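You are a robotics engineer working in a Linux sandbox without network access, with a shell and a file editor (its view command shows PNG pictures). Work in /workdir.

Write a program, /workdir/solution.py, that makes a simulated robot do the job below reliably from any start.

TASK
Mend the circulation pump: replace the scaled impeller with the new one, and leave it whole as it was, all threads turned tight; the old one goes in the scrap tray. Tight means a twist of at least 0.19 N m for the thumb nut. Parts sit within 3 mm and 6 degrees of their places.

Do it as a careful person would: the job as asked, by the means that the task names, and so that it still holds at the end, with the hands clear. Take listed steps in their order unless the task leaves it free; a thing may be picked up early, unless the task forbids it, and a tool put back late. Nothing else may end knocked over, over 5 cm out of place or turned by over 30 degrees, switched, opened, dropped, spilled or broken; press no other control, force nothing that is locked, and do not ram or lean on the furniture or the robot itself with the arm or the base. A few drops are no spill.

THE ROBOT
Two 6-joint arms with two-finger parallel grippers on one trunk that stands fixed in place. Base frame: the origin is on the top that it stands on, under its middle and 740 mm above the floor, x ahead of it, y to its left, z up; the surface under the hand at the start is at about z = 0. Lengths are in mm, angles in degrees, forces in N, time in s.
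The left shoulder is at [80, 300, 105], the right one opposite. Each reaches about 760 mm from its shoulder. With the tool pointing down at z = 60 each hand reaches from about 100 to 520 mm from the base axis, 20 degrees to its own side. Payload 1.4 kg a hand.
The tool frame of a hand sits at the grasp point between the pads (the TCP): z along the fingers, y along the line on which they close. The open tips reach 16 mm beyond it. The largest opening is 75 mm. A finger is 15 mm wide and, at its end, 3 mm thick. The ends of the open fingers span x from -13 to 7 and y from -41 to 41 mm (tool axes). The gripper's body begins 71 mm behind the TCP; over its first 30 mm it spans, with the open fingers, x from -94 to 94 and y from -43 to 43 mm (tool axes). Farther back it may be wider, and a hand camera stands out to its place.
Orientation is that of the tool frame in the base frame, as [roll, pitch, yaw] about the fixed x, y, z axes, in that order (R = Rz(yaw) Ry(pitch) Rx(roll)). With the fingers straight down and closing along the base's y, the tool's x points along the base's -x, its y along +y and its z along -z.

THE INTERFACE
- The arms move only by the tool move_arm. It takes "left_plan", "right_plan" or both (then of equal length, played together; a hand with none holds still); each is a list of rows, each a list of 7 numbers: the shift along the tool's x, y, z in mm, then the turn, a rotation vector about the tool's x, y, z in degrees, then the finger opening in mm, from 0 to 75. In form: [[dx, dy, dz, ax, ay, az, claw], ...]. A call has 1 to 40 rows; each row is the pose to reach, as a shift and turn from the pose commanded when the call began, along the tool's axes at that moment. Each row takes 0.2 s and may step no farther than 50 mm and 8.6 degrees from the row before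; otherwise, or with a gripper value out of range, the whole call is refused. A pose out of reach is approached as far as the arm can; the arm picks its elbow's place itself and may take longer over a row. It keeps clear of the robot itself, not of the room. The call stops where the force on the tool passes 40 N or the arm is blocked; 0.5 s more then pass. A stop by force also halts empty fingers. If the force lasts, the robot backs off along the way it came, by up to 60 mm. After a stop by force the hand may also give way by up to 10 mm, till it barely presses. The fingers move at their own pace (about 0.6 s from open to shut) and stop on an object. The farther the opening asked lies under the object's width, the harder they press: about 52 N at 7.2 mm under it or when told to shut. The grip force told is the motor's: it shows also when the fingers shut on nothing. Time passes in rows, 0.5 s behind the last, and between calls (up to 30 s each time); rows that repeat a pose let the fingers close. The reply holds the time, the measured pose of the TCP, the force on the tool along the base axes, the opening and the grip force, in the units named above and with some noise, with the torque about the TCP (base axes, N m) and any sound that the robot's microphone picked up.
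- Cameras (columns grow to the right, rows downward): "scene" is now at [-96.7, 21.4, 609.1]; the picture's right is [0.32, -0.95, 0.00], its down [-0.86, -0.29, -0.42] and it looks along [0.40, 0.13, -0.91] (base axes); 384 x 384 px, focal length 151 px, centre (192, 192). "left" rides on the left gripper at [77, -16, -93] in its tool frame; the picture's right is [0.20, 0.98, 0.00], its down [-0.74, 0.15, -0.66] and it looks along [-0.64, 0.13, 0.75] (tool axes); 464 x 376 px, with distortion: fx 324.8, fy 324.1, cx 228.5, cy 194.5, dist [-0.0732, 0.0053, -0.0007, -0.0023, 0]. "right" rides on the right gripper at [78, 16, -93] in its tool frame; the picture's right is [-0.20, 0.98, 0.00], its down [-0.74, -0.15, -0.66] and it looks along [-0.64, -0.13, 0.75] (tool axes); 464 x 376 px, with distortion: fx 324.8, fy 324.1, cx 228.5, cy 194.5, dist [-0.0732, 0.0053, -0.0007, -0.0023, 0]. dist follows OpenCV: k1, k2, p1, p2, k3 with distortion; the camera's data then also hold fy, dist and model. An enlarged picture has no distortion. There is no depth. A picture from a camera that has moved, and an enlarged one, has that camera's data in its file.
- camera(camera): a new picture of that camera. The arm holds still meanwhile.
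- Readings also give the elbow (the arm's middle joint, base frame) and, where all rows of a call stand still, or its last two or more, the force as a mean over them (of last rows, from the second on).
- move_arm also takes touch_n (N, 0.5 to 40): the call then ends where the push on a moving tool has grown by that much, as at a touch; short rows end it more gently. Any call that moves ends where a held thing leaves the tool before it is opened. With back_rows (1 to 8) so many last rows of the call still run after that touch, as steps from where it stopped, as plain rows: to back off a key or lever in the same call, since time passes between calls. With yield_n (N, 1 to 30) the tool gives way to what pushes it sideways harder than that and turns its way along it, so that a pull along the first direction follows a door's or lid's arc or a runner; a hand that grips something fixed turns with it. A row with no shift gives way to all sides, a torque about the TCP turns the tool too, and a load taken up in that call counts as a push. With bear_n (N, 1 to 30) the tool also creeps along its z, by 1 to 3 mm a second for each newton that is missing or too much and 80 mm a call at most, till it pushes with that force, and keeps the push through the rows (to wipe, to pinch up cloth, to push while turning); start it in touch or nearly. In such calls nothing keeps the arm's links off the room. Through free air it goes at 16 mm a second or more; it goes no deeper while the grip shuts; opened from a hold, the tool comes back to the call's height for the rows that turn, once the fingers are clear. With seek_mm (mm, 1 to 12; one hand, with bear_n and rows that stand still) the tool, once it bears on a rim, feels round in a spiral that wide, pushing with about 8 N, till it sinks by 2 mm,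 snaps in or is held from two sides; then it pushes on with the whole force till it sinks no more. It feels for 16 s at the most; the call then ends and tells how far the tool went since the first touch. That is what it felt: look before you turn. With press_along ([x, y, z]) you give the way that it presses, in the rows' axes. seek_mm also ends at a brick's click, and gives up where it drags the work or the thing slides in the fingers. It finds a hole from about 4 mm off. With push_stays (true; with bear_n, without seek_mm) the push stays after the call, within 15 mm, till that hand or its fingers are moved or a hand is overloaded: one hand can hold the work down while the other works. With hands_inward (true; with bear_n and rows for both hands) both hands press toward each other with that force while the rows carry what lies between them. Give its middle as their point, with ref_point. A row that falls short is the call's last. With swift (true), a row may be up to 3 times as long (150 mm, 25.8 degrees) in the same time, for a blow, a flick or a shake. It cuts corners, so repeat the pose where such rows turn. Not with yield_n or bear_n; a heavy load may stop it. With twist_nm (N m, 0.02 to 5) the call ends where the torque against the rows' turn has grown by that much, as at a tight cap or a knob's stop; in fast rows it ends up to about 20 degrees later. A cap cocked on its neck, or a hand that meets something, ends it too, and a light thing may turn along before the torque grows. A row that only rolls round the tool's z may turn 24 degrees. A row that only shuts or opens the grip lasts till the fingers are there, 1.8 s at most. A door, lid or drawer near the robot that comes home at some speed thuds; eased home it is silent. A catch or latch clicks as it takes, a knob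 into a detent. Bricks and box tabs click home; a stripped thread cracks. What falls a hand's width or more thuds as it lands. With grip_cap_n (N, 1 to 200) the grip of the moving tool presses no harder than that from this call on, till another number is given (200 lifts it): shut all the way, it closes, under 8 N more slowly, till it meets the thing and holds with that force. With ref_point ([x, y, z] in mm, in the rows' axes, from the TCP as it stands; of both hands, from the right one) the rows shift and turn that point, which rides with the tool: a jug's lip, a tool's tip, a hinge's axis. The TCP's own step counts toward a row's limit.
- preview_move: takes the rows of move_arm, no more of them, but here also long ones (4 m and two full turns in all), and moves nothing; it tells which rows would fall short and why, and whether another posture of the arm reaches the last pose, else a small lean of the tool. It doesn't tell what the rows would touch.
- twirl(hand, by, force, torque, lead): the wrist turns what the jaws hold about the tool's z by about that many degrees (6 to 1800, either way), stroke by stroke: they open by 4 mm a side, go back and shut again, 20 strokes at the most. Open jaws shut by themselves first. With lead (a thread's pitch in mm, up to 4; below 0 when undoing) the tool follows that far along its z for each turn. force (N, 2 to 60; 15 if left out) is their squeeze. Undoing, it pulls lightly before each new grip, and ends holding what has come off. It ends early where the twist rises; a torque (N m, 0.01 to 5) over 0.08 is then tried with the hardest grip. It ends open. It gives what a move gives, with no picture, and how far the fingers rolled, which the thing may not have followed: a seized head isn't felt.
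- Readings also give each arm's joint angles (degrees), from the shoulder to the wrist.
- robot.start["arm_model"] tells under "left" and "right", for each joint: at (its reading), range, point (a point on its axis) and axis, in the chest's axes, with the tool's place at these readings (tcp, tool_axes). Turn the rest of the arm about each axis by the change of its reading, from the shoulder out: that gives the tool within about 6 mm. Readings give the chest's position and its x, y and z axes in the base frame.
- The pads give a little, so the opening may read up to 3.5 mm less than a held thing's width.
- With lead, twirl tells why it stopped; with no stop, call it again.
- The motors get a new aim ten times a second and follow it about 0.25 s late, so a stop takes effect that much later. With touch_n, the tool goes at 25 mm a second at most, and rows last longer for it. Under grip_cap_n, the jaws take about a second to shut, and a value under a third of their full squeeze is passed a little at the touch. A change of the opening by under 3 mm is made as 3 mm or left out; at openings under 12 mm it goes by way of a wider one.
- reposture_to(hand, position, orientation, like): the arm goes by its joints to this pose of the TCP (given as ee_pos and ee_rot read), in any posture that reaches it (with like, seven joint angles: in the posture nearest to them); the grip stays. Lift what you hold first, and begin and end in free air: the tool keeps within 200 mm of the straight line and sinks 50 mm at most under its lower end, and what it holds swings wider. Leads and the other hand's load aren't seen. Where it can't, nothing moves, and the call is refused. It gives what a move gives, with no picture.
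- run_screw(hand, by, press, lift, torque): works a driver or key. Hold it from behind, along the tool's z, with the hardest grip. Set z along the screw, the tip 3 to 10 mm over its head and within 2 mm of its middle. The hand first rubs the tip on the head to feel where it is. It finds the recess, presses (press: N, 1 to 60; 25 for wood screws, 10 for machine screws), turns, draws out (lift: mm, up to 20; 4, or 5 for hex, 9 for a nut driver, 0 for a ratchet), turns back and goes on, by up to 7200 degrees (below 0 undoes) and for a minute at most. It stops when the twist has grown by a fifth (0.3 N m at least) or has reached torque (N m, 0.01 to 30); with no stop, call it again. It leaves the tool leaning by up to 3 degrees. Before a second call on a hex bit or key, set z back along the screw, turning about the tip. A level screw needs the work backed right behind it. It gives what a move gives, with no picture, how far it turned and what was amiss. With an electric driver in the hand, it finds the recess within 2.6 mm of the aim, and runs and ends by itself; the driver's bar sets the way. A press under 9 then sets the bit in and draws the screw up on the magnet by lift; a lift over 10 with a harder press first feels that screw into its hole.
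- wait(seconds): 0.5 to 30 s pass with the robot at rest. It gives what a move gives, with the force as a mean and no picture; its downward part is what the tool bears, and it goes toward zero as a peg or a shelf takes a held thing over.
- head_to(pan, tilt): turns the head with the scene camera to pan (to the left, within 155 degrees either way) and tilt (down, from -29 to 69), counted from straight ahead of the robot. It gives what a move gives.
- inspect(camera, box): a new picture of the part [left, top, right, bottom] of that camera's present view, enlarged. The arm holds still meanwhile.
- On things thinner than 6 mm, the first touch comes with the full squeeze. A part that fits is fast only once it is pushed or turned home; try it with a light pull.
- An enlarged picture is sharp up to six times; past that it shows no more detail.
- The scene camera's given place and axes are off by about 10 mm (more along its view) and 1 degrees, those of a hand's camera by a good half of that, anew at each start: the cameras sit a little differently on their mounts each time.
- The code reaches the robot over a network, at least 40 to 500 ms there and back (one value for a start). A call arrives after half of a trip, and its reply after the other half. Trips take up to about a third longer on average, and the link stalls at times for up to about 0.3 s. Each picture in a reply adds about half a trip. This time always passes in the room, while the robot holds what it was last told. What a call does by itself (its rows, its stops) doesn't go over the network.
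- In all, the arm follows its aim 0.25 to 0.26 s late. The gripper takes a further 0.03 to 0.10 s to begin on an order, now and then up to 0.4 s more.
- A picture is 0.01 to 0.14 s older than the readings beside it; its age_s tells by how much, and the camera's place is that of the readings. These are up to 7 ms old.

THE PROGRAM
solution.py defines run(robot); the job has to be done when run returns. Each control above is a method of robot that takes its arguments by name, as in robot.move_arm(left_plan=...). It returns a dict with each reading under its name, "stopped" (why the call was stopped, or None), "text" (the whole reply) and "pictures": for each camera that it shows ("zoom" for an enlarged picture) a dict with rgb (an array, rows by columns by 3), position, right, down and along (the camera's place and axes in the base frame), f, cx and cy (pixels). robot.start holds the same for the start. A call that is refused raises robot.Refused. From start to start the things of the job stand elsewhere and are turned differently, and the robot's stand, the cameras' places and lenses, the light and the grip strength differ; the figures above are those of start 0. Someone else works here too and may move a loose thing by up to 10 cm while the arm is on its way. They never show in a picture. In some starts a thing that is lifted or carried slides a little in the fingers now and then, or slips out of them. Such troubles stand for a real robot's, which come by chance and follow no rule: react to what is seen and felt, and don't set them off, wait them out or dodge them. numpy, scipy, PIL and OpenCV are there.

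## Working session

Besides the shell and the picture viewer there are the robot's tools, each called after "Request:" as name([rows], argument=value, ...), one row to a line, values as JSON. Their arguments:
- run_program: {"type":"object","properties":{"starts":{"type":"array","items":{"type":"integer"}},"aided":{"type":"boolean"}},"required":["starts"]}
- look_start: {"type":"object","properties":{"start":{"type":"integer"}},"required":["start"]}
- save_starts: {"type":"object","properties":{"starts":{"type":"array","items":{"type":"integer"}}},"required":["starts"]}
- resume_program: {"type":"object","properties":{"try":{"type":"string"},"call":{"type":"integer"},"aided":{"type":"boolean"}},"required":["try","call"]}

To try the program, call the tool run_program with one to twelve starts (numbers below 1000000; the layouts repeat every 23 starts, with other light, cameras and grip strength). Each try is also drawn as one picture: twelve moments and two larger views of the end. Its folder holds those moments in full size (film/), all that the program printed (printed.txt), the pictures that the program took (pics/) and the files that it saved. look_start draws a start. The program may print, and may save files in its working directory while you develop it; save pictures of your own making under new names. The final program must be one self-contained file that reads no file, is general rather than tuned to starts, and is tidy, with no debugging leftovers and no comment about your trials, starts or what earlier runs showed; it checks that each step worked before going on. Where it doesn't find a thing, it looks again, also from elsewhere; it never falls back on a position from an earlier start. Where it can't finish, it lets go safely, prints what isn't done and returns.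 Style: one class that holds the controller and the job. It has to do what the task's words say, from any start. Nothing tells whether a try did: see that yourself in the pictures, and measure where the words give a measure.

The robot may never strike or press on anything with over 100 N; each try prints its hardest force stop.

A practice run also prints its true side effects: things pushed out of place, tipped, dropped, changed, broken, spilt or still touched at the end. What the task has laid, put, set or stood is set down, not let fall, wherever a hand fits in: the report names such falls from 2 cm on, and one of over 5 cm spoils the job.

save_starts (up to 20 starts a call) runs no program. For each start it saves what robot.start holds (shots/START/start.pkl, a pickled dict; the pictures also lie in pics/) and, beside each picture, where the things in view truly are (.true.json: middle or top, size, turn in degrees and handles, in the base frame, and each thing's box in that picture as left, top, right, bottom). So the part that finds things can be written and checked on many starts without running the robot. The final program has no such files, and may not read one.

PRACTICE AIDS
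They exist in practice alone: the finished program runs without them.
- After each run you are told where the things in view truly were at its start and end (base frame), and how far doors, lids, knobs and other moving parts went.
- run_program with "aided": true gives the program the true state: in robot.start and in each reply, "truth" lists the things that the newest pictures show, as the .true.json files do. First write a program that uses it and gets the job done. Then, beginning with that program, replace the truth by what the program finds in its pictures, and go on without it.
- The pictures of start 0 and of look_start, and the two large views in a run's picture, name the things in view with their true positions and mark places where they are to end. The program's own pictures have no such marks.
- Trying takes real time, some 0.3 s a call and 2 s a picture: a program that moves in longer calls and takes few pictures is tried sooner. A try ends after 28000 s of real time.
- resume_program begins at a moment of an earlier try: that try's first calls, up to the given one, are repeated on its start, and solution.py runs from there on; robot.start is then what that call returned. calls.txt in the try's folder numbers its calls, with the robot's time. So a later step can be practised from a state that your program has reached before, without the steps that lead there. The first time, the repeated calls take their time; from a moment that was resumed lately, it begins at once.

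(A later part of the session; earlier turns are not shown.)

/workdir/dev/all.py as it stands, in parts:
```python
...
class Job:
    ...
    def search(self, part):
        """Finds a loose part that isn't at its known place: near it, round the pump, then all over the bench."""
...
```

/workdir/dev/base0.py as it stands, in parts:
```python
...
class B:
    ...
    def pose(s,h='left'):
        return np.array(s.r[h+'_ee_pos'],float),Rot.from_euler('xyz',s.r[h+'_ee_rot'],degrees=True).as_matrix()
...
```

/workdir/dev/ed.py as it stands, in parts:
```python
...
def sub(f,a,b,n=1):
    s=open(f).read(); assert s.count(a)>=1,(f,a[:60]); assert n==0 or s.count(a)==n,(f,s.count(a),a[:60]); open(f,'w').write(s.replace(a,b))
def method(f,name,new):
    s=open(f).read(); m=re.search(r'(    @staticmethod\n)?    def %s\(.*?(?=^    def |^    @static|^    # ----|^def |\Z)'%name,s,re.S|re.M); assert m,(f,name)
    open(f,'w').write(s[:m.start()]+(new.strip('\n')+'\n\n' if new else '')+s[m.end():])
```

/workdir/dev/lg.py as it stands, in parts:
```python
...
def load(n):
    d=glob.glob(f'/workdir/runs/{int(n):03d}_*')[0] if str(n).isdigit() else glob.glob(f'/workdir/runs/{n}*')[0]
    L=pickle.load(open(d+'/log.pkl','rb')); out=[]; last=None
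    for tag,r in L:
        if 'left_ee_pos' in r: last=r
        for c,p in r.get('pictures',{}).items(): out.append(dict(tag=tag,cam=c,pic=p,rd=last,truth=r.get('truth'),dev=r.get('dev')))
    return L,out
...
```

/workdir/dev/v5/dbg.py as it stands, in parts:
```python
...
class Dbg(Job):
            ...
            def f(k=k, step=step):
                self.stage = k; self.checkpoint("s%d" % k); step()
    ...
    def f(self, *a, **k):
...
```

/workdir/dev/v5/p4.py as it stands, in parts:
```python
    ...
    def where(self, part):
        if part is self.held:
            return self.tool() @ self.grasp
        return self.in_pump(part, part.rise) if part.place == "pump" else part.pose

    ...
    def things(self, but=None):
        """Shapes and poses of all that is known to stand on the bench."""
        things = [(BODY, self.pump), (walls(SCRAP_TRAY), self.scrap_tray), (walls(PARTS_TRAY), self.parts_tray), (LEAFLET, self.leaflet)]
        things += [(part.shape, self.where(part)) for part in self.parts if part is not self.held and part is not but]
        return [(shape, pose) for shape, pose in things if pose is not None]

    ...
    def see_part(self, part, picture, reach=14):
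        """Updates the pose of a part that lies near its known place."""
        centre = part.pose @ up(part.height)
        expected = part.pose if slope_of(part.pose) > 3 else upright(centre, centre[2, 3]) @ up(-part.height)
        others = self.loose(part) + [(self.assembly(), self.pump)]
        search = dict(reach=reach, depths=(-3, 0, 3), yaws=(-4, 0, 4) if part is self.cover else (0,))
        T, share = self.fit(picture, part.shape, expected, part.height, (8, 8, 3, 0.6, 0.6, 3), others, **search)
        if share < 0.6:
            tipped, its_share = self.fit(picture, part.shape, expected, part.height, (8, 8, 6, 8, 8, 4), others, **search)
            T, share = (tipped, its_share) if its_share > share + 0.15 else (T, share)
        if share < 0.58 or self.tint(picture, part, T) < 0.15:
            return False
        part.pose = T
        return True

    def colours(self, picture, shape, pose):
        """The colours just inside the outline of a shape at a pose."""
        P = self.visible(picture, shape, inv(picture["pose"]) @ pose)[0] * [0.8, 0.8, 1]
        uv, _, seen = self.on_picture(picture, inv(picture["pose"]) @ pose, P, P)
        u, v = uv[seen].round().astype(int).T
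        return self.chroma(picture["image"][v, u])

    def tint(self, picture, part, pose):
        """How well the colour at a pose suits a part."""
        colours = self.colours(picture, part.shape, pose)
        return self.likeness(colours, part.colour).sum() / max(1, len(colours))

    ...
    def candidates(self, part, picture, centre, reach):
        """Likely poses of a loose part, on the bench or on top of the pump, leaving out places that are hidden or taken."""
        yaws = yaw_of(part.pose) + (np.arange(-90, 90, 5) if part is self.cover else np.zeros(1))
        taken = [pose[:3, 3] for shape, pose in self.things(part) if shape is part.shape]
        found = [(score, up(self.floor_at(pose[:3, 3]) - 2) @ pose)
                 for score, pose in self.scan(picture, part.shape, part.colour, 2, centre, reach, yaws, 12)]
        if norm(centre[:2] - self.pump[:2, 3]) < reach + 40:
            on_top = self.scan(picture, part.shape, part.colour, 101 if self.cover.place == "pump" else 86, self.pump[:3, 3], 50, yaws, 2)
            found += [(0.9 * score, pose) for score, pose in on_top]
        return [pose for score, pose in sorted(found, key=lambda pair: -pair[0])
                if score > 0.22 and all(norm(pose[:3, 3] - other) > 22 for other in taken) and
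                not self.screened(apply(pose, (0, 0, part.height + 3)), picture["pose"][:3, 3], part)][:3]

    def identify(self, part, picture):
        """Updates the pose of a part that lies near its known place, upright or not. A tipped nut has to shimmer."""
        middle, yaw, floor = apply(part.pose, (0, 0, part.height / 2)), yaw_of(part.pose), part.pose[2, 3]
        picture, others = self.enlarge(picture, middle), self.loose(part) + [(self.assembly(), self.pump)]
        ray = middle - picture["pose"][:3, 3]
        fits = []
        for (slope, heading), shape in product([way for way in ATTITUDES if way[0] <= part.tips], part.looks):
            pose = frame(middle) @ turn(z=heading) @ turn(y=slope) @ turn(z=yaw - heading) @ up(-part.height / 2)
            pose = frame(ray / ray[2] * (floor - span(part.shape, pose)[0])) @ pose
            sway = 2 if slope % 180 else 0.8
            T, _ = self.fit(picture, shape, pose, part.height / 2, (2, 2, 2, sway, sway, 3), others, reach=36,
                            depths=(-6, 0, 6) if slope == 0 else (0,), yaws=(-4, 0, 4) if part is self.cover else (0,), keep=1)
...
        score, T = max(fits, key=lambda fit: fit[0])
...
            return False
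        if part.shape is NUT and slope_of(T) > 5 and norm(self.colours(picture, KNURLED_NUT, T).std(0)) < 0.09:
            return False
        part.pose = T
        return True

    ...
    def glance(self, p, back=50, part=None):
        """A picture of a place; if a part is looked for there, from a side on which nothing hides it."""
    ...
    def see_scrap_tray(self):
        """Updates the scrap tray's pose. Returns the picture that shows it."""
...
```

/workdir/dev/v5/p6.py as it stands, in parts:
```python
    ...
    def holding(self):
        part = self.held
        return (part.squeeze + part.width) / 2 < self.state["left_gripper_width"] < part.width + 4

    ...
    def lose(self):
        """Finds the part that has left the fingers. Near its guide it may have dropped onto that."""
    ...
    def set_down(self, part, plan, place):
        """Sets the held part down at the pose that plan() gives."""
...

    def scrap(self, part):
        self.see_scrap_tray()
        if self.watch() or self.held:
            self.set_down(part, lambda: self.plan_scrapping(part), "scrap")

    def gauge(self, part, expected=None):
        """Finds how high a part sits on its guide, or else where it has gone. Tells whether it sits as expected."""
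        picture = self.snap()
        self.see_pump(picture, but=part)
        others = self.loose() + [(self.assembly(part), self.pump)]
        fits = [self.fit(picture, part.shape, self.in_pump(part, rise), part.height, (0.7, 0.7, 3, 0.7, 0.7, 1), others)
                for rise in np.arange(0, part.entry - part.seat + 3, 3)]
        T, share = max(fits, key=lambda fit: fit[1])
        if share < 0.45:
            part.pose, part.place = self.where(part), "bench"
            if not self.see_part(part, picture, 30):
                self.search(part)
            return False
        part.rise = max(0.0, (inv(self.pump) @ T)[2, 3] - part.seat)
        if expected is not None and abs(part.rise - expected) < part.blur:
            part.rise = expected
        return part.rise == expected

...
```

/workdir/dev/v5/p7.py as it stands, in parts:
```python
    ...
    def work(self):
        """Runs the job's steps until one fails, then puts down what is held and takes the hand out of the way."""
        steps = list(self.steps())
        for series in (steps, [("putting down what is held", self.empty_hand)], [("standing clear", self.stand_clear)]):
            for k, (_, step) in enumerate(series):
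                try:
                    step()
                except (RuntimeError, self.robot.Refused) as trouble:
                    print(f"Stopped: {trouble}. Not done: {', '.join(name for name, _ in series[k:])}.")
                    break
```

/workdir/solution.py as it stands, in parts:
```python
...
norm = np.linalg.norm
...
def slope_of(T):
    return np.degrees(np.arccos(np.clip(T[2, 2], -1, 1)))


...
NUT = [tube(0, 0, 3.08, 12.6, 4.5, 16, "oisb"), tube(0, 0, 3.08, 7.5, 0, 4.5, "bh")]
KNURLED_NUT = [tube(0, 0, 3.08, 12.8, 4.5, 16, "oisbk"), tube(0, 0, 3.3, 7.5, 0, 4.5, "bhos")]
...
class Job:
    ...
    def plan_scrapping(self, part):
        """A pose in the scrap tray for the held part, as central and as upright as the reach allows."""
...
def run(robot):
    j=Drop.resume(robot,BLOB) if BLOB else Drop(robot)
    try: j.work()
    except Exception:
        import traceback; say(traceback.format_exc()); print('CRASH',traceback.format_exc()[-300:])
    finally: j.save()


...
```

View /workdir/runs/024_start111/film.png

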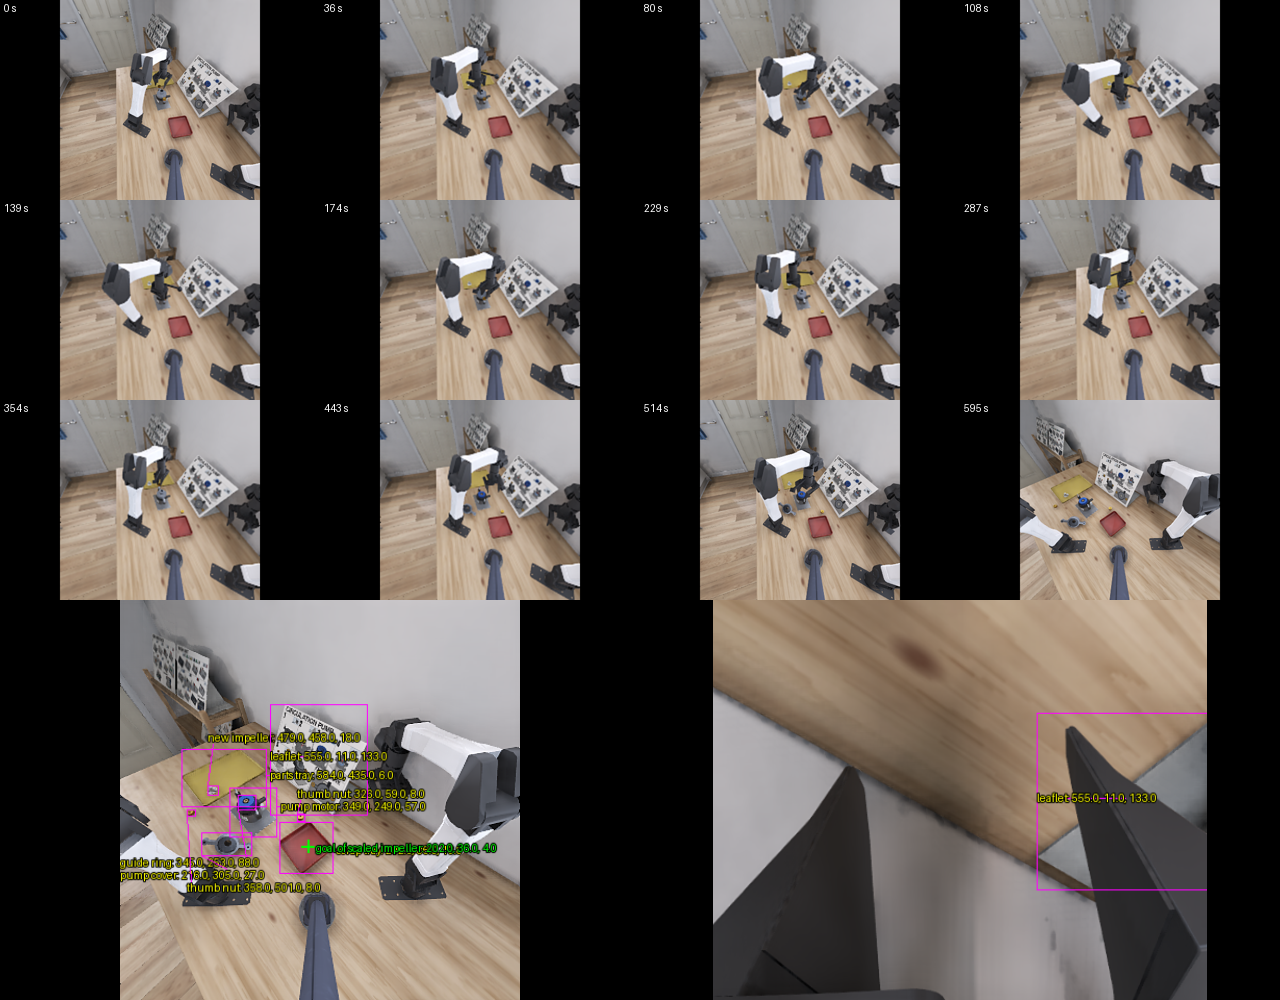

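```bash
cd /workdir/dev; cat > f.sh <<'EOF'
#!/bin/bash
# f.sh run from to : compact trace between checkpoints
sed -n "/checkpoint $2 /,/checkpoint $3 /p" /workdir/runs/$1/dbg.txt | grep -v "${4:- fit \| scan\|< stroke\|< let_go\|< watch  True}" | sed -E 's/thumb nut/nut/; s/guide ring/ring/; s/ impeller//; s/ +/ /g; s/\| true//; s/tilt /t/; s/yaw /y/; s/, /,/g; s/ F\[[^]]*\]//; s/ call / #/; s/\.0([],  ])/\1/g' | cut -c1-150
EOF
chmod +x f.sh; ./f.sh 024_start101 s10 s11 | grep -v '< slide_to\|< glance\|< search\|> search'| head -52; echo; ./f.sh 024_start107 s4 s5 | grep -v '< slide_to\|< glance\|< search\|> search'| tail -26; echo;  ./f.sh 024_start106 s7 s9 | grep -v '< glance\|< search\|> search'| head -50
```

```text
== checkpoint s10 475 612.5
> take nut/bench pump #475 t 612.5
 < sight nut/bench True r241 az-74 z41.2 s-0 t7 w40.1  [126,71,8] t0 y146 err [ 0. -1. 1.7]
 < sight nut/bench True r240 az-74 z11.3 s-0 t7 w40.1  [126,71,8] t0 y146 err [-0.7 -0.5 2.1]
< take r237 az-74 z39.2 s-0 t5 w24.6  [126,73,35] t1 y147 err [-0.8 -1.3 2.5]
> insert nut/hand #488 t 626.5
DROP nut 0 of 15 r242 az-74 z119.2 s-0 t5 w39.6 489
 > lose #490 t 628.3
 ident 497 nut True 0:0.45 27:0.43 124:0.32 178:0.62 -> slope 178  [126,73,35] t1 y147 err [-18.1 24.4 -28. ]
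 < lose r233 az-92 z159.5 s105 t0 w74.6  [126,73,35] t1 y147 err [-18.1 24.4 -28. ]
 < watch False r233 az-92 z159.5 s105 t0 w74.6  [126,73,35] t1 y147 err [-18.1 24.4 -28. ]
< insert r233 az-92 z159.5 s105 t0 w74.6  [126,73,35] t1 y147 err [-18.1 24.4 -28. ]
> take nut/bench pump #497 t 635.6
 body in the way [106.19 104.62 16.76]
 body in the way [104.38 103.93 16.76]
 body in the way [108.12 104.82 16.76]
 < sight nut/bench True r208 az-77 z37.9 s30 t42 w39.6  [126,73,35] t1 y147 err [-21.1 25.4 -23.3]
 < sight nut/bench False r207 az-77 z14 s31 t42 w39.6  [126,73,35] t1 y147 err [-21.1 25.4 -23.3]
 ident 516 nut True 0:0.43 25:0.41 124:0.32 178:0.61 -> slope 178  [126,73,35] t1 y147 err [-17.8 24.3 -27.7]
< take r234 az-93 z159.4 s105 t0 w74.6  [126,73,35] t1 y147 err [-17.8 24.3 -27.7]
> take nut/bench pump #516 t 659.2
 body in the way [106.54 104.55 16.76]
 body in the way [108.47 104.75 16.76]
 body in the way [110.38 104.44 16.76]
 < sight nut/bench True r210 az-76 z39.5 s-45 t42 w39.6  [126,73,35] t1 y147 err [-19.2 27.7 -25.1]
 < sight nut/bench False r204 az-77 z10.6 s-45 t42 w39.6  [126,73,35] t1 y147 err [-19.2 27.7 -25.1]
 ident 534 nut True 0:0.44 26:0.42 122:0.31 179:0.60 -> slope 179  [126,73,35] t1 y147 err [-18. 23.9 -27.5]
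< take r233 az-93 z158.7 s105 t0 w74.6  [126,73,35] t1 y147 err [-18. 23.9 -27.5]
> take nut/bench pump #534 t 686.4
 body in the way [106.3 104.1 16.76]
 body in the way [108.23 104.3 16.76]
 body in the way [100.89 99. 16.76]
 body in the way [100.58 97.09 16.76]
 body in the way [106.55 103.06 17.78]
 body in the way [108.2 103.23 17.78]
 < sight nut/bench True r208 az-77 z39.3 s60 t33 w39.6  [126,73,35] t1 y147 err [-19.7 24.4 -24.9]
 < sight nut/bench True r208 az-77 z11.5 s61 t34 w39.6  [126,73,35] t1 y147 err [-19.7 25. -24.6]
< take r205 az-77 z38.2 s60 t34 w24.9  [107,103,34] t180 y-77 err [ 0.8 -2.3 2.6]
> insert nut/hand #554 t 707.6
 > set_down nut/hand bench #554 t 707.6
 body in the way [135.24 41.85 24.71]
 body in the way [135.77 41.27 24.71]
 body in the way [131.1 56.27 24.71]
 body in the way [131.64 55.69 24.71]
 ident 578 nut True 0:0.37 45:0.40 89:0.51 179:0.38 -> slope 89  [126,70,13] t90 y-134 err [-0.5 -1.7 2.1]
 < set_down r193 az-75 z160 s1 t0 w74.8  [126,70,13] t90 y-134 err [-0.5 -1.7 2.1]
< insert r193 az-75 z160 s1 t0 w74.8  [126,70,13] t90 y-134 err [-0.5 -1.7 2.1]
> take nut/bench pump #578 t 729.7
 < sight nut/bench True r240 az-74 z52.1 s31 t42 w39.8  [126,70,13] t90 y-134 err [-0.7 -2.8 3.3]
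 < sight nut/bench True r241 az-75 z17.8 s31 t42 w39.8  [126,70,13] t90 y-134 err [-1.2 -1.7 3.4]
< take r236 az-74 z44 s31 t42 w24.9  [126,73,40] t89 y-134 err [-1.3 -1.6 3.1]
> insert nut/hand #594 t 751.3

 < sight ring/pump True r347 az-39 z90.3 s-0 t6 w74.7  [328,84,88] t0 y-121 err [ 2.2 -0.3 -0.5] rise 0.0
< take r345 az-39 z135.4 s0 t6 w56.7  [327,85,133] t1 y-121 err [ 3.3 -1.5 -0.5]
> set_down ring/hand bench #248 t 368.3
DROP ring 1 of 13 r327 az-16 z136.5 s-0 t6 w74.7 250
 > lose #251 t 370.2
 ident 259 ring False 0:0.34 22:0.44 -> slope 0  [347,110,93] t27 y-104 err [-4.7 6.1 1.5]
 ident 260 ring True 1:0.33 22:0.54 -> slope 22  [347,110,93] t27 y-104 err [-3.9 4.1 6.4]
 < lose r283 az-33 z143.4 s1 t0 w74.7  [347,110,93] t27 y-104 err [-3.9 4.1 6.4]
 < watch False r283 az-33 z143.4 s1 t0 w74.7  [347,110,93] t27 y-104 err [-3.9 4.1 6.4]
< set_down r283 az-33 z143.4 s1 t0 w74.7  [347,110,93] t27 y-104 err [-3.9 4.1 6.4]
> take ring/bench bench #260 t 376.6
 < sight ring/bench True r337 az-33 z140.5 s34 t16 w74.7  [347,110,93] t27 y-104 err [ 3.5 -0.5 -1.5]
< take r348 az-33 z100.7 s36 t23 w74.4  [347,110,93] t27 y-104 err [ 3.5 -0.5 -1.5]
> take ring/bench bench #268 t 386.7
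 < sight ring/bench True r313 az-32 z123.6 s-25 t27 w74.4  [347,110,93] t27 y-104 err [ 3.1 -2.8 -2.2]
< take r317 az-32 z101.1 s-26 t27 w74.1  [347,110,93] t27 y-104 err [ 3.1 -2.8 -2.2]
> take ring/bench bench #273 t 394.2
 < sight ring/bench True r309 az-32 z121.4 s-57 t30 w74.1  [347,110,93] t27 y-104 err [ 3.2 -2.5 -1.3]
< take r308 az-33 z113.9 s-56 t32 w73.5  [347,110,93] t27 y-104 err [ 3.2 -2.5 -1.3]
> take ring/bench bench #278 t 402.7
 < sight ring/bench True r349 az-33 z134.6 s65 t21 w74.7  [346,111,93] t27 y-106 err [ 1.6 -0.3 -0.8]
 < sight ring/bench True r344 az-33 z95.6 s65 t21 w74.7  [346,111,93] t27 y-106 err [ 1.6 -0.3 -0.9]
< take r344 az-33 z122.2 s65 t22 w57  [346,111,121] t27 y-106 err [ 1.3 0.1 -0.8]
> set_down ring/hand bench #295 t 420.6
< set_down r301 az18 z40.7 s0 t6 w75  [347,393,13] t0 y-119 err [-0.7 0.3 -1.4]
== checkpoint s5 309 435.2

== checkpoint s7 368 504.6
> take new/bench pump #368 t 504.6
 < sight new/bench True r573 az16 z52 s-0 t31 w36  [607,455,18] t0 y-144 err [4.5 1. 1.5]
 < sight new/bench True r574 az16 z27.2 s0 t30 w36  [607,455,18] t0 y-144 err [4.6 1.4 2. ]
< take r574 az16 z59.8 s0 t30 w14.8  [609,454,52] t0 y-144 err [1.2 1.1 2.3]
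> insert new/hand #383 t 522.9
 > set_down new/hand bench #383 t 522.9
 < slide_to 4 1.04 r441 az26 z21.3 s-0 t31 w14.8  [454,491,14] t1 y-135 err [0.4 1.8 1.9]
 < set_down r441 az26 z47.6 s-0 t31 w35.8  [454,491,14] t0 y-134 err [2.8 3.5 0.3]
< insert r441 az26 z47.6 s-0 t31 w35.8  [454,491,14] t0 y-134 err [2.8 3.5 0.3]
> take new/bench pump #396 t 536.8
 < sight new/bench True r442 az26 z51.3 s0 t6 w35.8  [454,491,14] t0 y-134 err [0.6 0.6 0.6]
 < sight new/bench True r438 az26 z22.5 s0 t6 w35.8  [454,491,14] t0 y-134 err [0.9 1.7 0.4]
< take r438 az26 z50.9 s0 t6 w14.8  [453,490,41] t0 y-135 err [0.1 1.5 0.9]
> insert new/hand #414 t 555.2
 > feel_guide new/hand #426 t 567.2
 < slide_to 4 0.33 r314 az8 z111.8 s-1 t7 w14.8  [369,342,104] t1 y-154 err [ 1.2 0.3 -0.7]
 < feel_guide r314 az8 z111.8 s-1 t7 w14.8  [369,342,104] t1 y-154 err [ 1.5 0.4 -1. ]
 < slide_to 4 1.40 r314 az6 z106.2 s0 t7 w14.8  [370,336,98] t1 y-154 err [ 1.5 -0.7 -0.6]
 < slide_to 32 -1.39 r315 az6 z89.9 s0 t7 w14.7  [370,336,82] t0 y-154 err [ 2.1 -0.8 -0.9]
 < gauge new/pump 0 True r316 az6 z116.5 s0 t7 w35.8  [370,336,82] t0 y-154 err [ 0.9 -1.4 -0.9] rise 0.0
< insert r316 az6 z116.5 s0 t7 w35.8  [370,336,82] t0 y-154 err [ 0.9 -1.4 -0.9] rise 0.0
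== checkpoint s8 465 606.9
> take ring/bench pump #465 t 606.9
 ident 469 ring True 0:0.92 22:0.55 -> slope 0  [487,142,9] t0 y169 err [ 1.4 -1.2 0.8]
 < sight ring/bench True r437 az-10 z39.7 s0 t0 w74.7  [487,142,9] t0 y169 err [ 1.4 -1.2 0.8]
< take r437 az-10 z39.7 s0 t0 w74.7  [487,142,9] t0 y169 err [ 1.4 -1.2 0.8]
> take ring/bench pump #469 t 610.4
 < sight ring/bench True r457 az-20 z38.7 s-0 t6 w74.7  [487,142,9] t0 y169 err [ 1.1 -1.5 0.6]
 < sight ring/bench True r456 az-20 z12.4 s-0 t6 w74.7  [487,142,9] t0 y169 err [ 1. -1.8 0.9]
< take r458 az-21 z45.4 s0 t7 w56.5  [487,141,39] t0 y169 err [ 1.8 -1.6 1.2]
> insert ring/hand #486 t 628.3
DROP ring 4 of 10 r380 az-5 z141.4 s-7 t10 w75 487
 > lose #488 t 630.8
 ident 498 ring True 0:0.92 20:0.59 -> slope 0  [472,175,9] t0 y176 err [ 1. -1.1 -0.2]
 < gauge ring/pump False r379 az-17 z144.1 s0 t7 w75  [472,175,9] t0 y176 err [ 1. -1.1 -0.2]
 < lose r379 az-17 z144.1 s0 t7 w75  [472,175,9] t0 y176 err [ 1. -1.1 -0.2]
 < watch False r379 az-17 z144.1 s0 t7 w75  [472,175,9] t0 y176 err [ 1. -1.1 -0.2]
< insert r379 az-17 z144.1 s0 t7 w75  [472,175,9] t0 y176 err [ 1. -1.1 -0.2]
> take ring/bench pump #498 t 639.1
 < sight ring/bench True r431 az-17 z37.6 s-0 t6 w75  [472,175,9] t0 y176 err [ 1.7 -0.1 -0.1]
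 < sight ring/bench True r432 az-17 z11.4 s-0 t6 w75  [472,175,9] t0 y176 err [2.1 0. 0.4]
< take r432 az-17 z42 s-0 t7 w56.5  [473,176,37] t0 y175 err [1.8 0.2 0.8]
> insert ring/hand #517 t 658.2
 < slide_to 4 0.80 r311 az7 z93.2 s-23 t6 w56.5  [369,336,90] t1 y175 err [ 0.5 -0.4 -0.5]
 < slide_to 8 -1.80 r312 az7 z91.2 s-23 t6 w56.5  [369,336,88] t0 y175 err [ 0.7 -0. -0.6]
 < gauge ring/pump 0 True r313 az7 z119.3 s-23 t6 w75  [369,336,88] t0 y175 err [ 0.7 -0.4 0.5] rise 0.0
< insert r313 az7 z119.3 s-23 t6 w75  [369,336,88] t0 y175 err [ 0.7 -0.4 0.5] rise 0.0
== checkpoint s9 563 702.5
```

```bash
cd /workdir/dev; cat > t24.py <<'EOF'
import glob,pickle,re,numpy as np
for d in sorted(glob.glob('/workdir/runs/0[12][0-9]_*')):
    try: txt=open(d+'/dbg.txt').read()
    except: continue
    m=re.search(r'> take old impeller/pump \w+ call (\d+)',txt); m2=re.search(r'> insert new impeller/hand call (\d+)',txt)
    if not m: continue
    L=pickle.load(open(d+'/log.pkl','rb')); n=int(m.group(1))
    R=[r for t,r in L if 'left_force' in r and n<r['n']<n+45 and r['left_gripper_width']<17 and r['left_ee_pos'][2]<135]
    out='pull %5.1f calls %2d'%(min(r['left_force'][2] for r in R),len(R)) if R else ''
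    if m2:
        n=int(m2.group(1)); R=[r for t,r in L if 'left_force' in r and n<r['n']<n+110 and r['left_gripper_width']<17 and 80<r['left_ee_pos'][2]<135]
        if R: out+=' push %5.1f'%max(r['left_force'][2] for r in R)
    print(d.split('/')[-1][:3]+'/'+d.split('start')[1],out,end=' | ')
EOF
python t24.py; echo; grep -A1 -B3 "sight thumb nut/bench False" ../runs/024_start101/dbg.txt | cut -c1-120 | head -20
```

```text
017/0 pull -15.1 calls 19 push  28.0 | 017/14 pull -10.2 calls 17 push  29.9 | 017/16 pull -10.4 calls 24 push  18.3 | 017/20 pull -11.6 calls 18 push  17.8 | 017/7 pull -10.6 calls 17 push  19.6 | 017/9 pull -11.2 calls 18 push  15.5 | 019/1 pull -12.7 calls 16 push  17.6 | 019/10 pull  -9.9 calls 17 push  16.5 | 019/11 pull -12.9 calls 21 push  17.4 | 019/12 pull -16.5 calls 20 push  20.3 | 019/16 pull -10.4 calls 20 push  20.3 | 019/2 pull -14.0 calls 19 push  22.3 | 019/22 pull -15.7 calls 15 push  13.8 | 019/3 pull -15.6 calls 18 push  18.9 | 019/4 pull -11.2 calls 18 push  17.5 | 019/5 pull -16.2 calls 17 push  18.3 | 019/6 pull -13.5 calls 15 push  19.1 | 019/8 pull -13.0 calls 20 push  19.0 | 020/15 pull -12.8 calls 17 push  21.9 | 020/17 pull -16.5 calls 19 push  20.6 | 020/21 pull -14.4 calls 16 push  20.2 | 020/3 pull -14.3 calls 23 push  20.7 | 020/5 pull -17.1 calls 16 push  21.8 | 022/13 pull -14.1 calls 15 push  20.9 | 022/52 pull -11.8 calls 13 push  20.3 | 022/53 pull -12.3 calls 19 push  24.3 | 022/55 pull -13.0 calls 16 push  23.0 | 022/57 pull -13.8 calls 15 push  19.4 | 022/59 pull -11.0 calls 17 push  20.9 | 022/60 pull -14.9 calls 17 push  16.8 | 022/64 pull -10.5 calls 14 push  24.8 | 022/65 pull -15.4 calls 19 push   8.5 | 022/66 pull -13.0 calls 18 push  22.5 | 022/68 pull -12.2 calls 15 push  21.9 | 024/100 pull -14.7 calls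 18 push  21.3 | 024/101 pull -12.6 calls 20 push  20.3 | 024/102 pull -11.4 calls 17 push  22.6 | 024/103 pull -13.3 calls 14 push  23.0 | 024/104 pull -17.5 calls 17 push  22.5 | 024/105 pull -15.2 calls 20 push  23.4 | 024/106 pull -14.5 calls 13 push  19.1 | 024/107 pull -13.6 calls 17 push  21.5 | 024/108 pull -13.5 calls 19 push  23.5 | 024/109 pull -11.5 calls 10 | 024/110 pull -17.0 calls 19 push  19.6 | 
       fit 509 nut 0.57 [ 0.5 -0.8  0.2 -0.1 -0.2  0. ]
       fit 509 nut 0.53 [-1.3 -0.1 -0.1 -2.7 -2.3 -0. ]
       scan [(0.22, [99.0, 106.0], 126), (0.2, [105.0, 100.0], 126), (0.16, [113.0, 94.0], 126), (0.15, [149.0, 64.0], 1
   < sight thumb nut/bench False r207 az-77 z14.0 s31 t42 w39.6 F[-0.8, 1.5, -1.4] | true [126.0, 73.0, 35.0] tilt 1 yaw
   > search thumb nut/bench call 511 t 654.4
--
       fit 528 nut 0.60 [ 0.4 -0.4  2.   2.9  8.5 -0. ]
       scan [(0.2, [113.0, 115.0], -126), (0.18, [111.0, 107.0], -126), (0.17, [117.0, 123.0], -126), (0.15, [119.0, 133
       scan [(0.0, [226.0, 60.0], -126), (0.0, [236.0, 60.0], -126)]
   < sight thumb nut/bench False r204 az-77 z10.6 s-45 t42 w39.6 F[-1.9, 0.3, 0.4] | true [126.0, 73.0, 35.0] tilt 1 yaw
   > search thumb nut/bench call 529 t 679.3
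```

```bash
cd /workdir/dev; python - <<'EOF'
from ed import *
method('p6.py','scrap','''
    def scrap(self, part):
        self.glance(self.scrap_tray[:3, 3], 30)
        if not self.holding():
            return self.lose()
        self.see_scrap_tray()
        self.set_down(part, lambda: self.plan_scrapping(part), "scrap")
''')
sub('p4.py','''        taken = [pose[:3, 3] for shape, pose in self.things(part) if shape is part.shape]
''','''        taken = [self.where(other)[:3, 3] for other in self.parts if other is not part and self.where(other) is not None]
''')
sub('p4.py','''        if score - part.steady * (slope_of(T) < 5) < (0.3 if part.shape is NUT else 0.47) or self.tint(picture, part, T) < 0.15:
            return False
        if part.shape is NUT and slope_of(T) > 5 and norm(self.colours(picture, KNURLED_NUT, T).std(0)) < 0.09:
            return False
''','''        tipped = slope_of(T) > 5
        least = (0.3 if part.shape is NUT else 0.52 if tipped else 0.47) + part.steady * (not tipped)
        if score < least or self.tint(picture, part, T) < 0.15:
            return False
        if tipped and part.shape is NUT and norm(self.colours(picture, KNURLED_NUT, T).std(0)) < 0.09:
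            return False
''')
sub('p4.py',"if share < 0.58 or self.tint","if share < (0.58 if slope_of(expected) < 45 else 0.48) or self.tint")
sub('p6.py','''            part.pose, part.place = self.where(part), "bench"
''','''            part.pose, part.place, part.steady = self.where(part), "bench", 0.05
''')
sub('p7.py',"except (RuntimeError, self.robot.Refused) as trouble","except (RuntimeError, ValueError, self.robot.Refused) as trouble")
EOF
cat > final.py <<'EOF'
import ast,re
src=''.join(open(f'/workdir/dev/p{k}.py').read().rstrip('\n')+'\n\n' for k in range(1,8))+'\ndef run(robot):\n    Job(robot).work()\n'
open('/workdir/solution.py','w').write(src)
t=ast.parse(src)
names=[n.name for n in ast.walk(t) if isinstance(n,ast.FunctionDef)]+[e.id for n in t.body if isinstance(n,ast.Assign) for x in n.targets for e in ast.walk(x) if isinstance(e,ast.Name)]+[a.asname or a.name for n in t.body if isinstance(n,(ast.Import,ast.ImportFrom)) for a in n.names]
print('unused:',[n for n in names if len(re.findall(r'\b%s\b'%n,src))<2 and n not in('run','__init__')])
print('dups:',{n for n in names if names.count(n)>1})
L=src.split('\n'); print(len(L),'lines; longest',max(map(len,L)),'over 130:',sum(len(l)>130 for l in L))
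EOF
python final.py; awk 'length>130{print FILENAME": "FNR": "length}' p?.py; ./f.sh 024_start107 s4 s5 ' scan\|< stroke' | sed -n '22,45p'
```

```text
unused: []
dups: {'sample', 'misses'}
1593 lines; longest 138 over 130: 13
p2.py: 158: 136
p2.py: 255: 135
p4.py: 28: 137
p4.py: 59: 134
p4.py: 90: 132
p4.py: 154: 138
p4.py: 172: 133
p4.py: 219: 133
p4.py: 252: 131
p4.py: 318: 132
p4.py: 336: 136
p5.py: 44: 138
p5.py: 79: 132
 < lose r283 az-33 z143.4 s1 t0 w74.7  [347,110,93] t27 y-104 err [-3.9 4.1 6.4]
 < watch False r283 az-33 z143.4 s1 t0 w74.7  [347,110,93] t27 y-104 err [-3.9 4.1 6.4]
< set_down r283 az-33 z143.4 s1 t0 w74.7  [347,110,93] t27 y-104 err [-3.9 4.1 6.4]
> take ring/bench bench #260 t 376.6
 fit 263 ring 0.59 [ 1.4 8.8 -6. 1. -2.6 0.1]
 fit 263 ring 0.84 [ 0.5 9.4 -6.5 1.5 -5.8 0. ]
 < sight ring/bench True r337 az-33 z140.5 s34 t16 w74.7  [347,110,93] t27 y-104 err [ 3.5 -0.5 -1.5]
< take r348 az-33 z100.7 s36 t23 w74.4  [347,110,93] t27 y-104 err [ 3.5 -0.5 -1.5]
> take ring/bench bench #268 t 386.7
 fit 271 ring 0.75 [ 1.9 0.2 -1.5 -0.8 0.4 0. ]
 < sight ring/bench True r313 az-32 z123.6 s-25 t27 w74.4  [347,110,93] t27 y-104 err [ 3.1 -2.8 -2.2]
< take r317 az-32 z101.1 s-26 t27 w74.1  [347,110,93] t27 y-104 err [ 3.1 -2.8 -2.2]
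> take ring/bench bench #273 t 394.2
 fit 276 ring 0.76 [ 0.1 -0.1 0.9 0.1 0.2 -0. ]
 < sight ring/bench True r309 az-32 z121.4 s-57 t30 w74.1  [347,110,93] t27 y-104 err [ 3.2 -2.5 -1.3]
< take r308 az-33 z113.9 s-56 t32 w73.5  [347,110,93] t27 y-104 err [ 3.2 -2.5 -1.3]
> take ring/bench bench #278 t 402.7
 fit 283 ring 0.90 [-2.7 -3.3 0.9 0.9 -0.5 0. ]
 < sight ring/bench True r349 az-33 z134.6 s65 t21 w74.7  [346,111,93] t27 y-106 err [ 1.6 -0.3 -0.8]
 fit 288 ring 0.86 [-0.2 -0. -0.1 0.4 -0.4 -0. ]
 < sight ring/bench True r344 az-33 z95.6 s65 t21 w74.7  [346,111,93] t27 y-106 err [ 1.6 -0.3 -0.9]
 fit 295 ring 0.81 [ 0.2 -0.3 0.1 0. 0. -0. ]
 < watch True r344 az-33 z122.2 s65 t22 w57  [346,111,121] t27 y-106 err [ 1.3 0.1 -0.8]
< take r344 az-33 z122.2 s65 t22 w57  [346,111,121] t27 y-106 err [ 1.3 0.1 -0.8]
```

```bash
cd /workdir/dev; awk 'length>124{print FILENAME":"FNR": "$0}' p?.py
```

```text
p2.py:17:         return np.stack([picture["f"] * x + picture["cx"] - 0.5, picture.get("fy", picture["f"]) * y + picture["cy"] - 0.5], -1)
p2.py:30:         zoom = self.call("inspect", camera="left", box=[int(a) for a in (*(middle - half), *(middle + half))])["pictures"]["zoom"]
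p2.py:158:             profile = profile + cv2.remap(picture["image"], q[..., 0], q[..., 1], cv2.INTER_LINEAR, borderMode=cv2.BORDER_REPLICATE) / 3
p2.py:175:             score += slant[0, v:v + size, u:u + size] * (nx * nx - ny * ny) + slant[1, v:v + size, u:u + size] * (2 * nx * ny)
p2.py:255:         return max((self.refine(picture, sample, told, [12, 12, 12, 0.6, 0.6, 0.6], T) for _, T in starts[:3]), key=lambda fit: fit[1])
p4.py:28:         things = [(BODY, self.pump), (walls(SCRAP_TRAY), self.scrap_tray), (walls(PARTS_TRAY), self.parts_tray), (LEAFLET, self.leaflet)]
p4.py:59:         floors = ((SCRAP_TRAY[0], self.scrap_tray, TRAY_FLOOR), (PARTS_TRAY[0], self.parts_tray, TRAY_FLOOR), (BODY[0], self.pump, 6))
p4.py:75:         return self.fit(picture, self.assembly(but), upright(centre, centre[2, 3]) @ up(-90), 90, spread, others, reach=reach,
p4.py:90:         fits = [self.fit_pump(picture, pose, (12, 12, 12, 3, 3, 3), 40) for _, pose in self.scan_pump(picture, self.pump, reach, 3)]
p4.py:154:             on_top = self.scan(picture, part.shape, part.colour, 101 if self.cover.place == "pump" else 86, self.pump[:3, 3], 50, yaws, 2)
p4.py:171:                             depths=(-6, 0, 6) if slope == 0 else (0,), yaws=(-4, 0, 4) if part is self.cover else (0,), keep=1)
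p4.py:172:             fits.append((np.mean([self.agreement(picture, look, T, others) for look in part.looks]) + part.steady * (slope == 0), T))
p4.py:219:             found = (self.scan(self.align(view), SCRAP_TRAY, RED, 0, BENCH, 480, range(0, 90, 2), 1)[0] for view in self.overviews())
p4.py:252:         T, share = self.fit(picture, self.assembly(), self.pump, 60, (20, 20, 15, 1, 1, 1), reach=45, depths=(-20, -10, 0, 10, 20))
p4.py:265:                 if score > (0.33 if len(pictures) == 1 else 0.22) and pose[0, 3] > 120 and 130 < self.radius(pose[:3, 3]) < 480:
p4.py:282:             fits += [(*self.fit_pump(view, pose, (12, 12, 12, 3, 3, 3), 40), offsets) for _, pose, view, offsets in guesses[:6]]
p4.py:293:                 if norm(self.pump[:2, 3] - p[:2]) < 60 or self.confirm_pump(self.pump[:3, 3] * [1, 1, 0], [yaw_of(self.pump)]):
p4.py:318:         """Looks at the pump from several postures to learn the joints' offsets, and on which side its grey pipe hides the bench."""
p4.py:336:         things = ((SCRAP_TRAY, RED, range(0, 90, 2)), (PARTS_TRAY, YELLOW, range(0, 180, 2)), (LEAFLET_LINES, PAPER, range(-180, 0, 2)))
p5.py:44:             options = sorted((abs(wrap(spin - across, 180) if part is self.cover else spin) + 4 * abs(tilt) + 0.1 * abs(spin), spin, tilt)
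p5.py:79:                 if (self.hand_fits(T, part, margin) and (not seating or self.seat_yaw(part, inv(T) @ pose, seating) is not None) and
p5.py:115:                             not self.relief(under, margin).any() and self.hand_fits(T, part, 4) and self.reachable(up(32) @ T) and
p7.py:6:         return [self.grip_pose(nut, self.in_pump(nut, np.clip(nut.rise + rise * k, 0, THREAD)), start + (end - start) * k, tilt)
```

```bash
cd /workdir/dev; awk 'length>124{print FILENAME":"FNR": "$0}' p?.py; wc -l p?.py; cat final.py
```

```text
p2.py:17:         return np.stack([picture["f"] * x + picture["cx"] - 0.5, picture.get("fy", picture["f"]) * y + picture["cy"] - 0.5], -1)
p2.py:30:         zoom = self.call("inspect", camera="left", box=[int(a) for a in (*(middle - half), *(middle + half))])["pictures"]["zoom"]
p2.py:158:             profile = profile + cv2.remap(picture["image"], q[..., 0], q[..., 1], cv2.INTER_LINEAR, borderMode=cv2.BORDER_REPLICATE) / 3
p2.py:175:             score += slant[0, v:v + size, u:u + size] * (nx * nx - ny * ny) + slant[1, v:v + size, u:u + size] * (2 * nx * ny)
p2.py:255:         return max((self.refine(picture, sample, told, [12, 12, 12, 0.6, 0.6, 0.6], T) for _, T in starts[:3]), key=lambda fit: fit[1])
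p4.py:28:         things = [(BODY, self.pump), (walls(SCRAP_TRAY), self.scrap_tray), (walls(PARTS_TRAY), self.parts_tray), (LEAFLET, self.leaflet)]
p4.py:59:         floors = ((SCRAP_TRAY[0], self.scrap_tray, TRAY_FLOOR), (PARTS_TRAY[0], self.parts_tray, TRAY_FLOOR), (BODY[0], self.pump, 6))
p4.py:75:         return self.fit(picture, self.assembly(but), upright(centre, centre[2, 3]) @ up(-90), 90, spread, others, reach=reach,
p4.py:90:         fits = [self.fit_pump(picture, pose, (12, 12, 12, 3, 3, 3), 40) for _, pose in self.scan_pump(picture, self.pump, reach, 3)]
p4.py:154:             on_top = self.scan(picture, part.shape, part.colour, 101 if self.cover.place == "pump" else 86, self.pump[:3, 3], 50, yaws, 2)
p4.py:171:                             depths=(-6, 0, 6) if slope == 0 else (0,), yaws=(-4, 0, 4) if part is self.cover else (0,), keep=1)
p4.py:172:             fits.append((np.mean([self.agreement(picture, look, T, others) for look in part.looks]) + part.steady * (slope == 0), T))
p4.py:219:             found = (self.scan(self.align(view), SCRAP_TRAY, RED, 0, BENCH, 480, range(0, 90, 2), 1)[0] for view in self.overviews())
p4.py:252:         T, share = self.fit(picture, self.assembly(), self.pump, 60, (20, 20, 15, 1, 1, 1), reach=45, depths=(-20, -10, 0, 10, 20))
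p4.py:265:                 if score > (0.33 if len(pictures) == 1 else 0.22) and pose[0, 3] > 120 and 130 < self.radius(pose[:3, 3]) < 480:
p4.py:282:             fits += [(*self.fit_pump(view, pose, (12, 12, 12, 3, 3, 3), 40), offsets) for _, pose, view, offsets in guesses[:6]]
p4.py:293:                 if norm(self.pump[:2, 3] - p[:2]) < 60 or self.confirm_pump(self.pump[:3, 3] * [1, 1, 0], [yaw_of(self.pump)]):
p4.py:318:         """Looks at the pump from several postures to learn the joints' offsets, and on which side its grey pipe hides the bench."""
p4.py:336:         things = ((SCRAP_TRAY, RED, range(0, 90, 2)), (PARTS_TRAY, YELLOW, range(0, 180, 2)), (LEAFLET_LINES, PAPER, range(-180, 0, 2)))
p5.py:44:             options = sorted((abs(wrap(spin - across, 180) if part is self.cover else spin) + 4 * abs(tilt) + 0.1 * abs(spin), spin, tilt)
p5.py:79:                 if (self.hand_fits(T, part, margin) and (not seating or self.seat_yaw(part, inv(T) @ pose, seating) is not None) and
p5.py:115:                             not self.relief(under, margin).any() and self.hand_fits(T, part, 4) and self.reachable(up(32) @ T) and
p7.py:6:         return [self.grip_pose(nut, self.in_pump(nut, np.clip(nut.rise + rise * k, 0, THREAD)), start + (end - start) * k, tilt)
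  381 p1.py
  256 p2.py
   52 p3.py
  354 p4.py
  147 p5.py
  251 p6.py
  148 p7.py
 1589 total
import ast,re
src=''.join(open(f'/workdir/dev/p{k}.py').read().rstrip('\n')+'\n\n' for k in range(1,8))+'\ndef run(robot):\n    Job(robot).work()\n'
open('/workdir/solution.py','w').write(src)
t=ast.parse(src)
names=[n.name for n in ast.walk(t) if isinstance(n,ast.FunctionDef)]+[e.id for n in t.body if isinstance(n,ast.Assign) for x in n.targets for e in ast.walk(x) if isinstance(e,ast.Name)]+[a.asname or a.name for n in t.body if isinstance(n,(ast.Import,ast.ImportFrom)) for a in n.names]
print('unused:',[n for n in names if len(re.findall(r'\b%s\b'%n,src))<2 and n not in('run','__init__')])
print('dups:',{n for n in names if names.count(n)>1})
L=src.split('\n'); print(len(L),'lines; longest',max(map(len,L)),'over 130:',sum(len(l)>130 for l in L))
```

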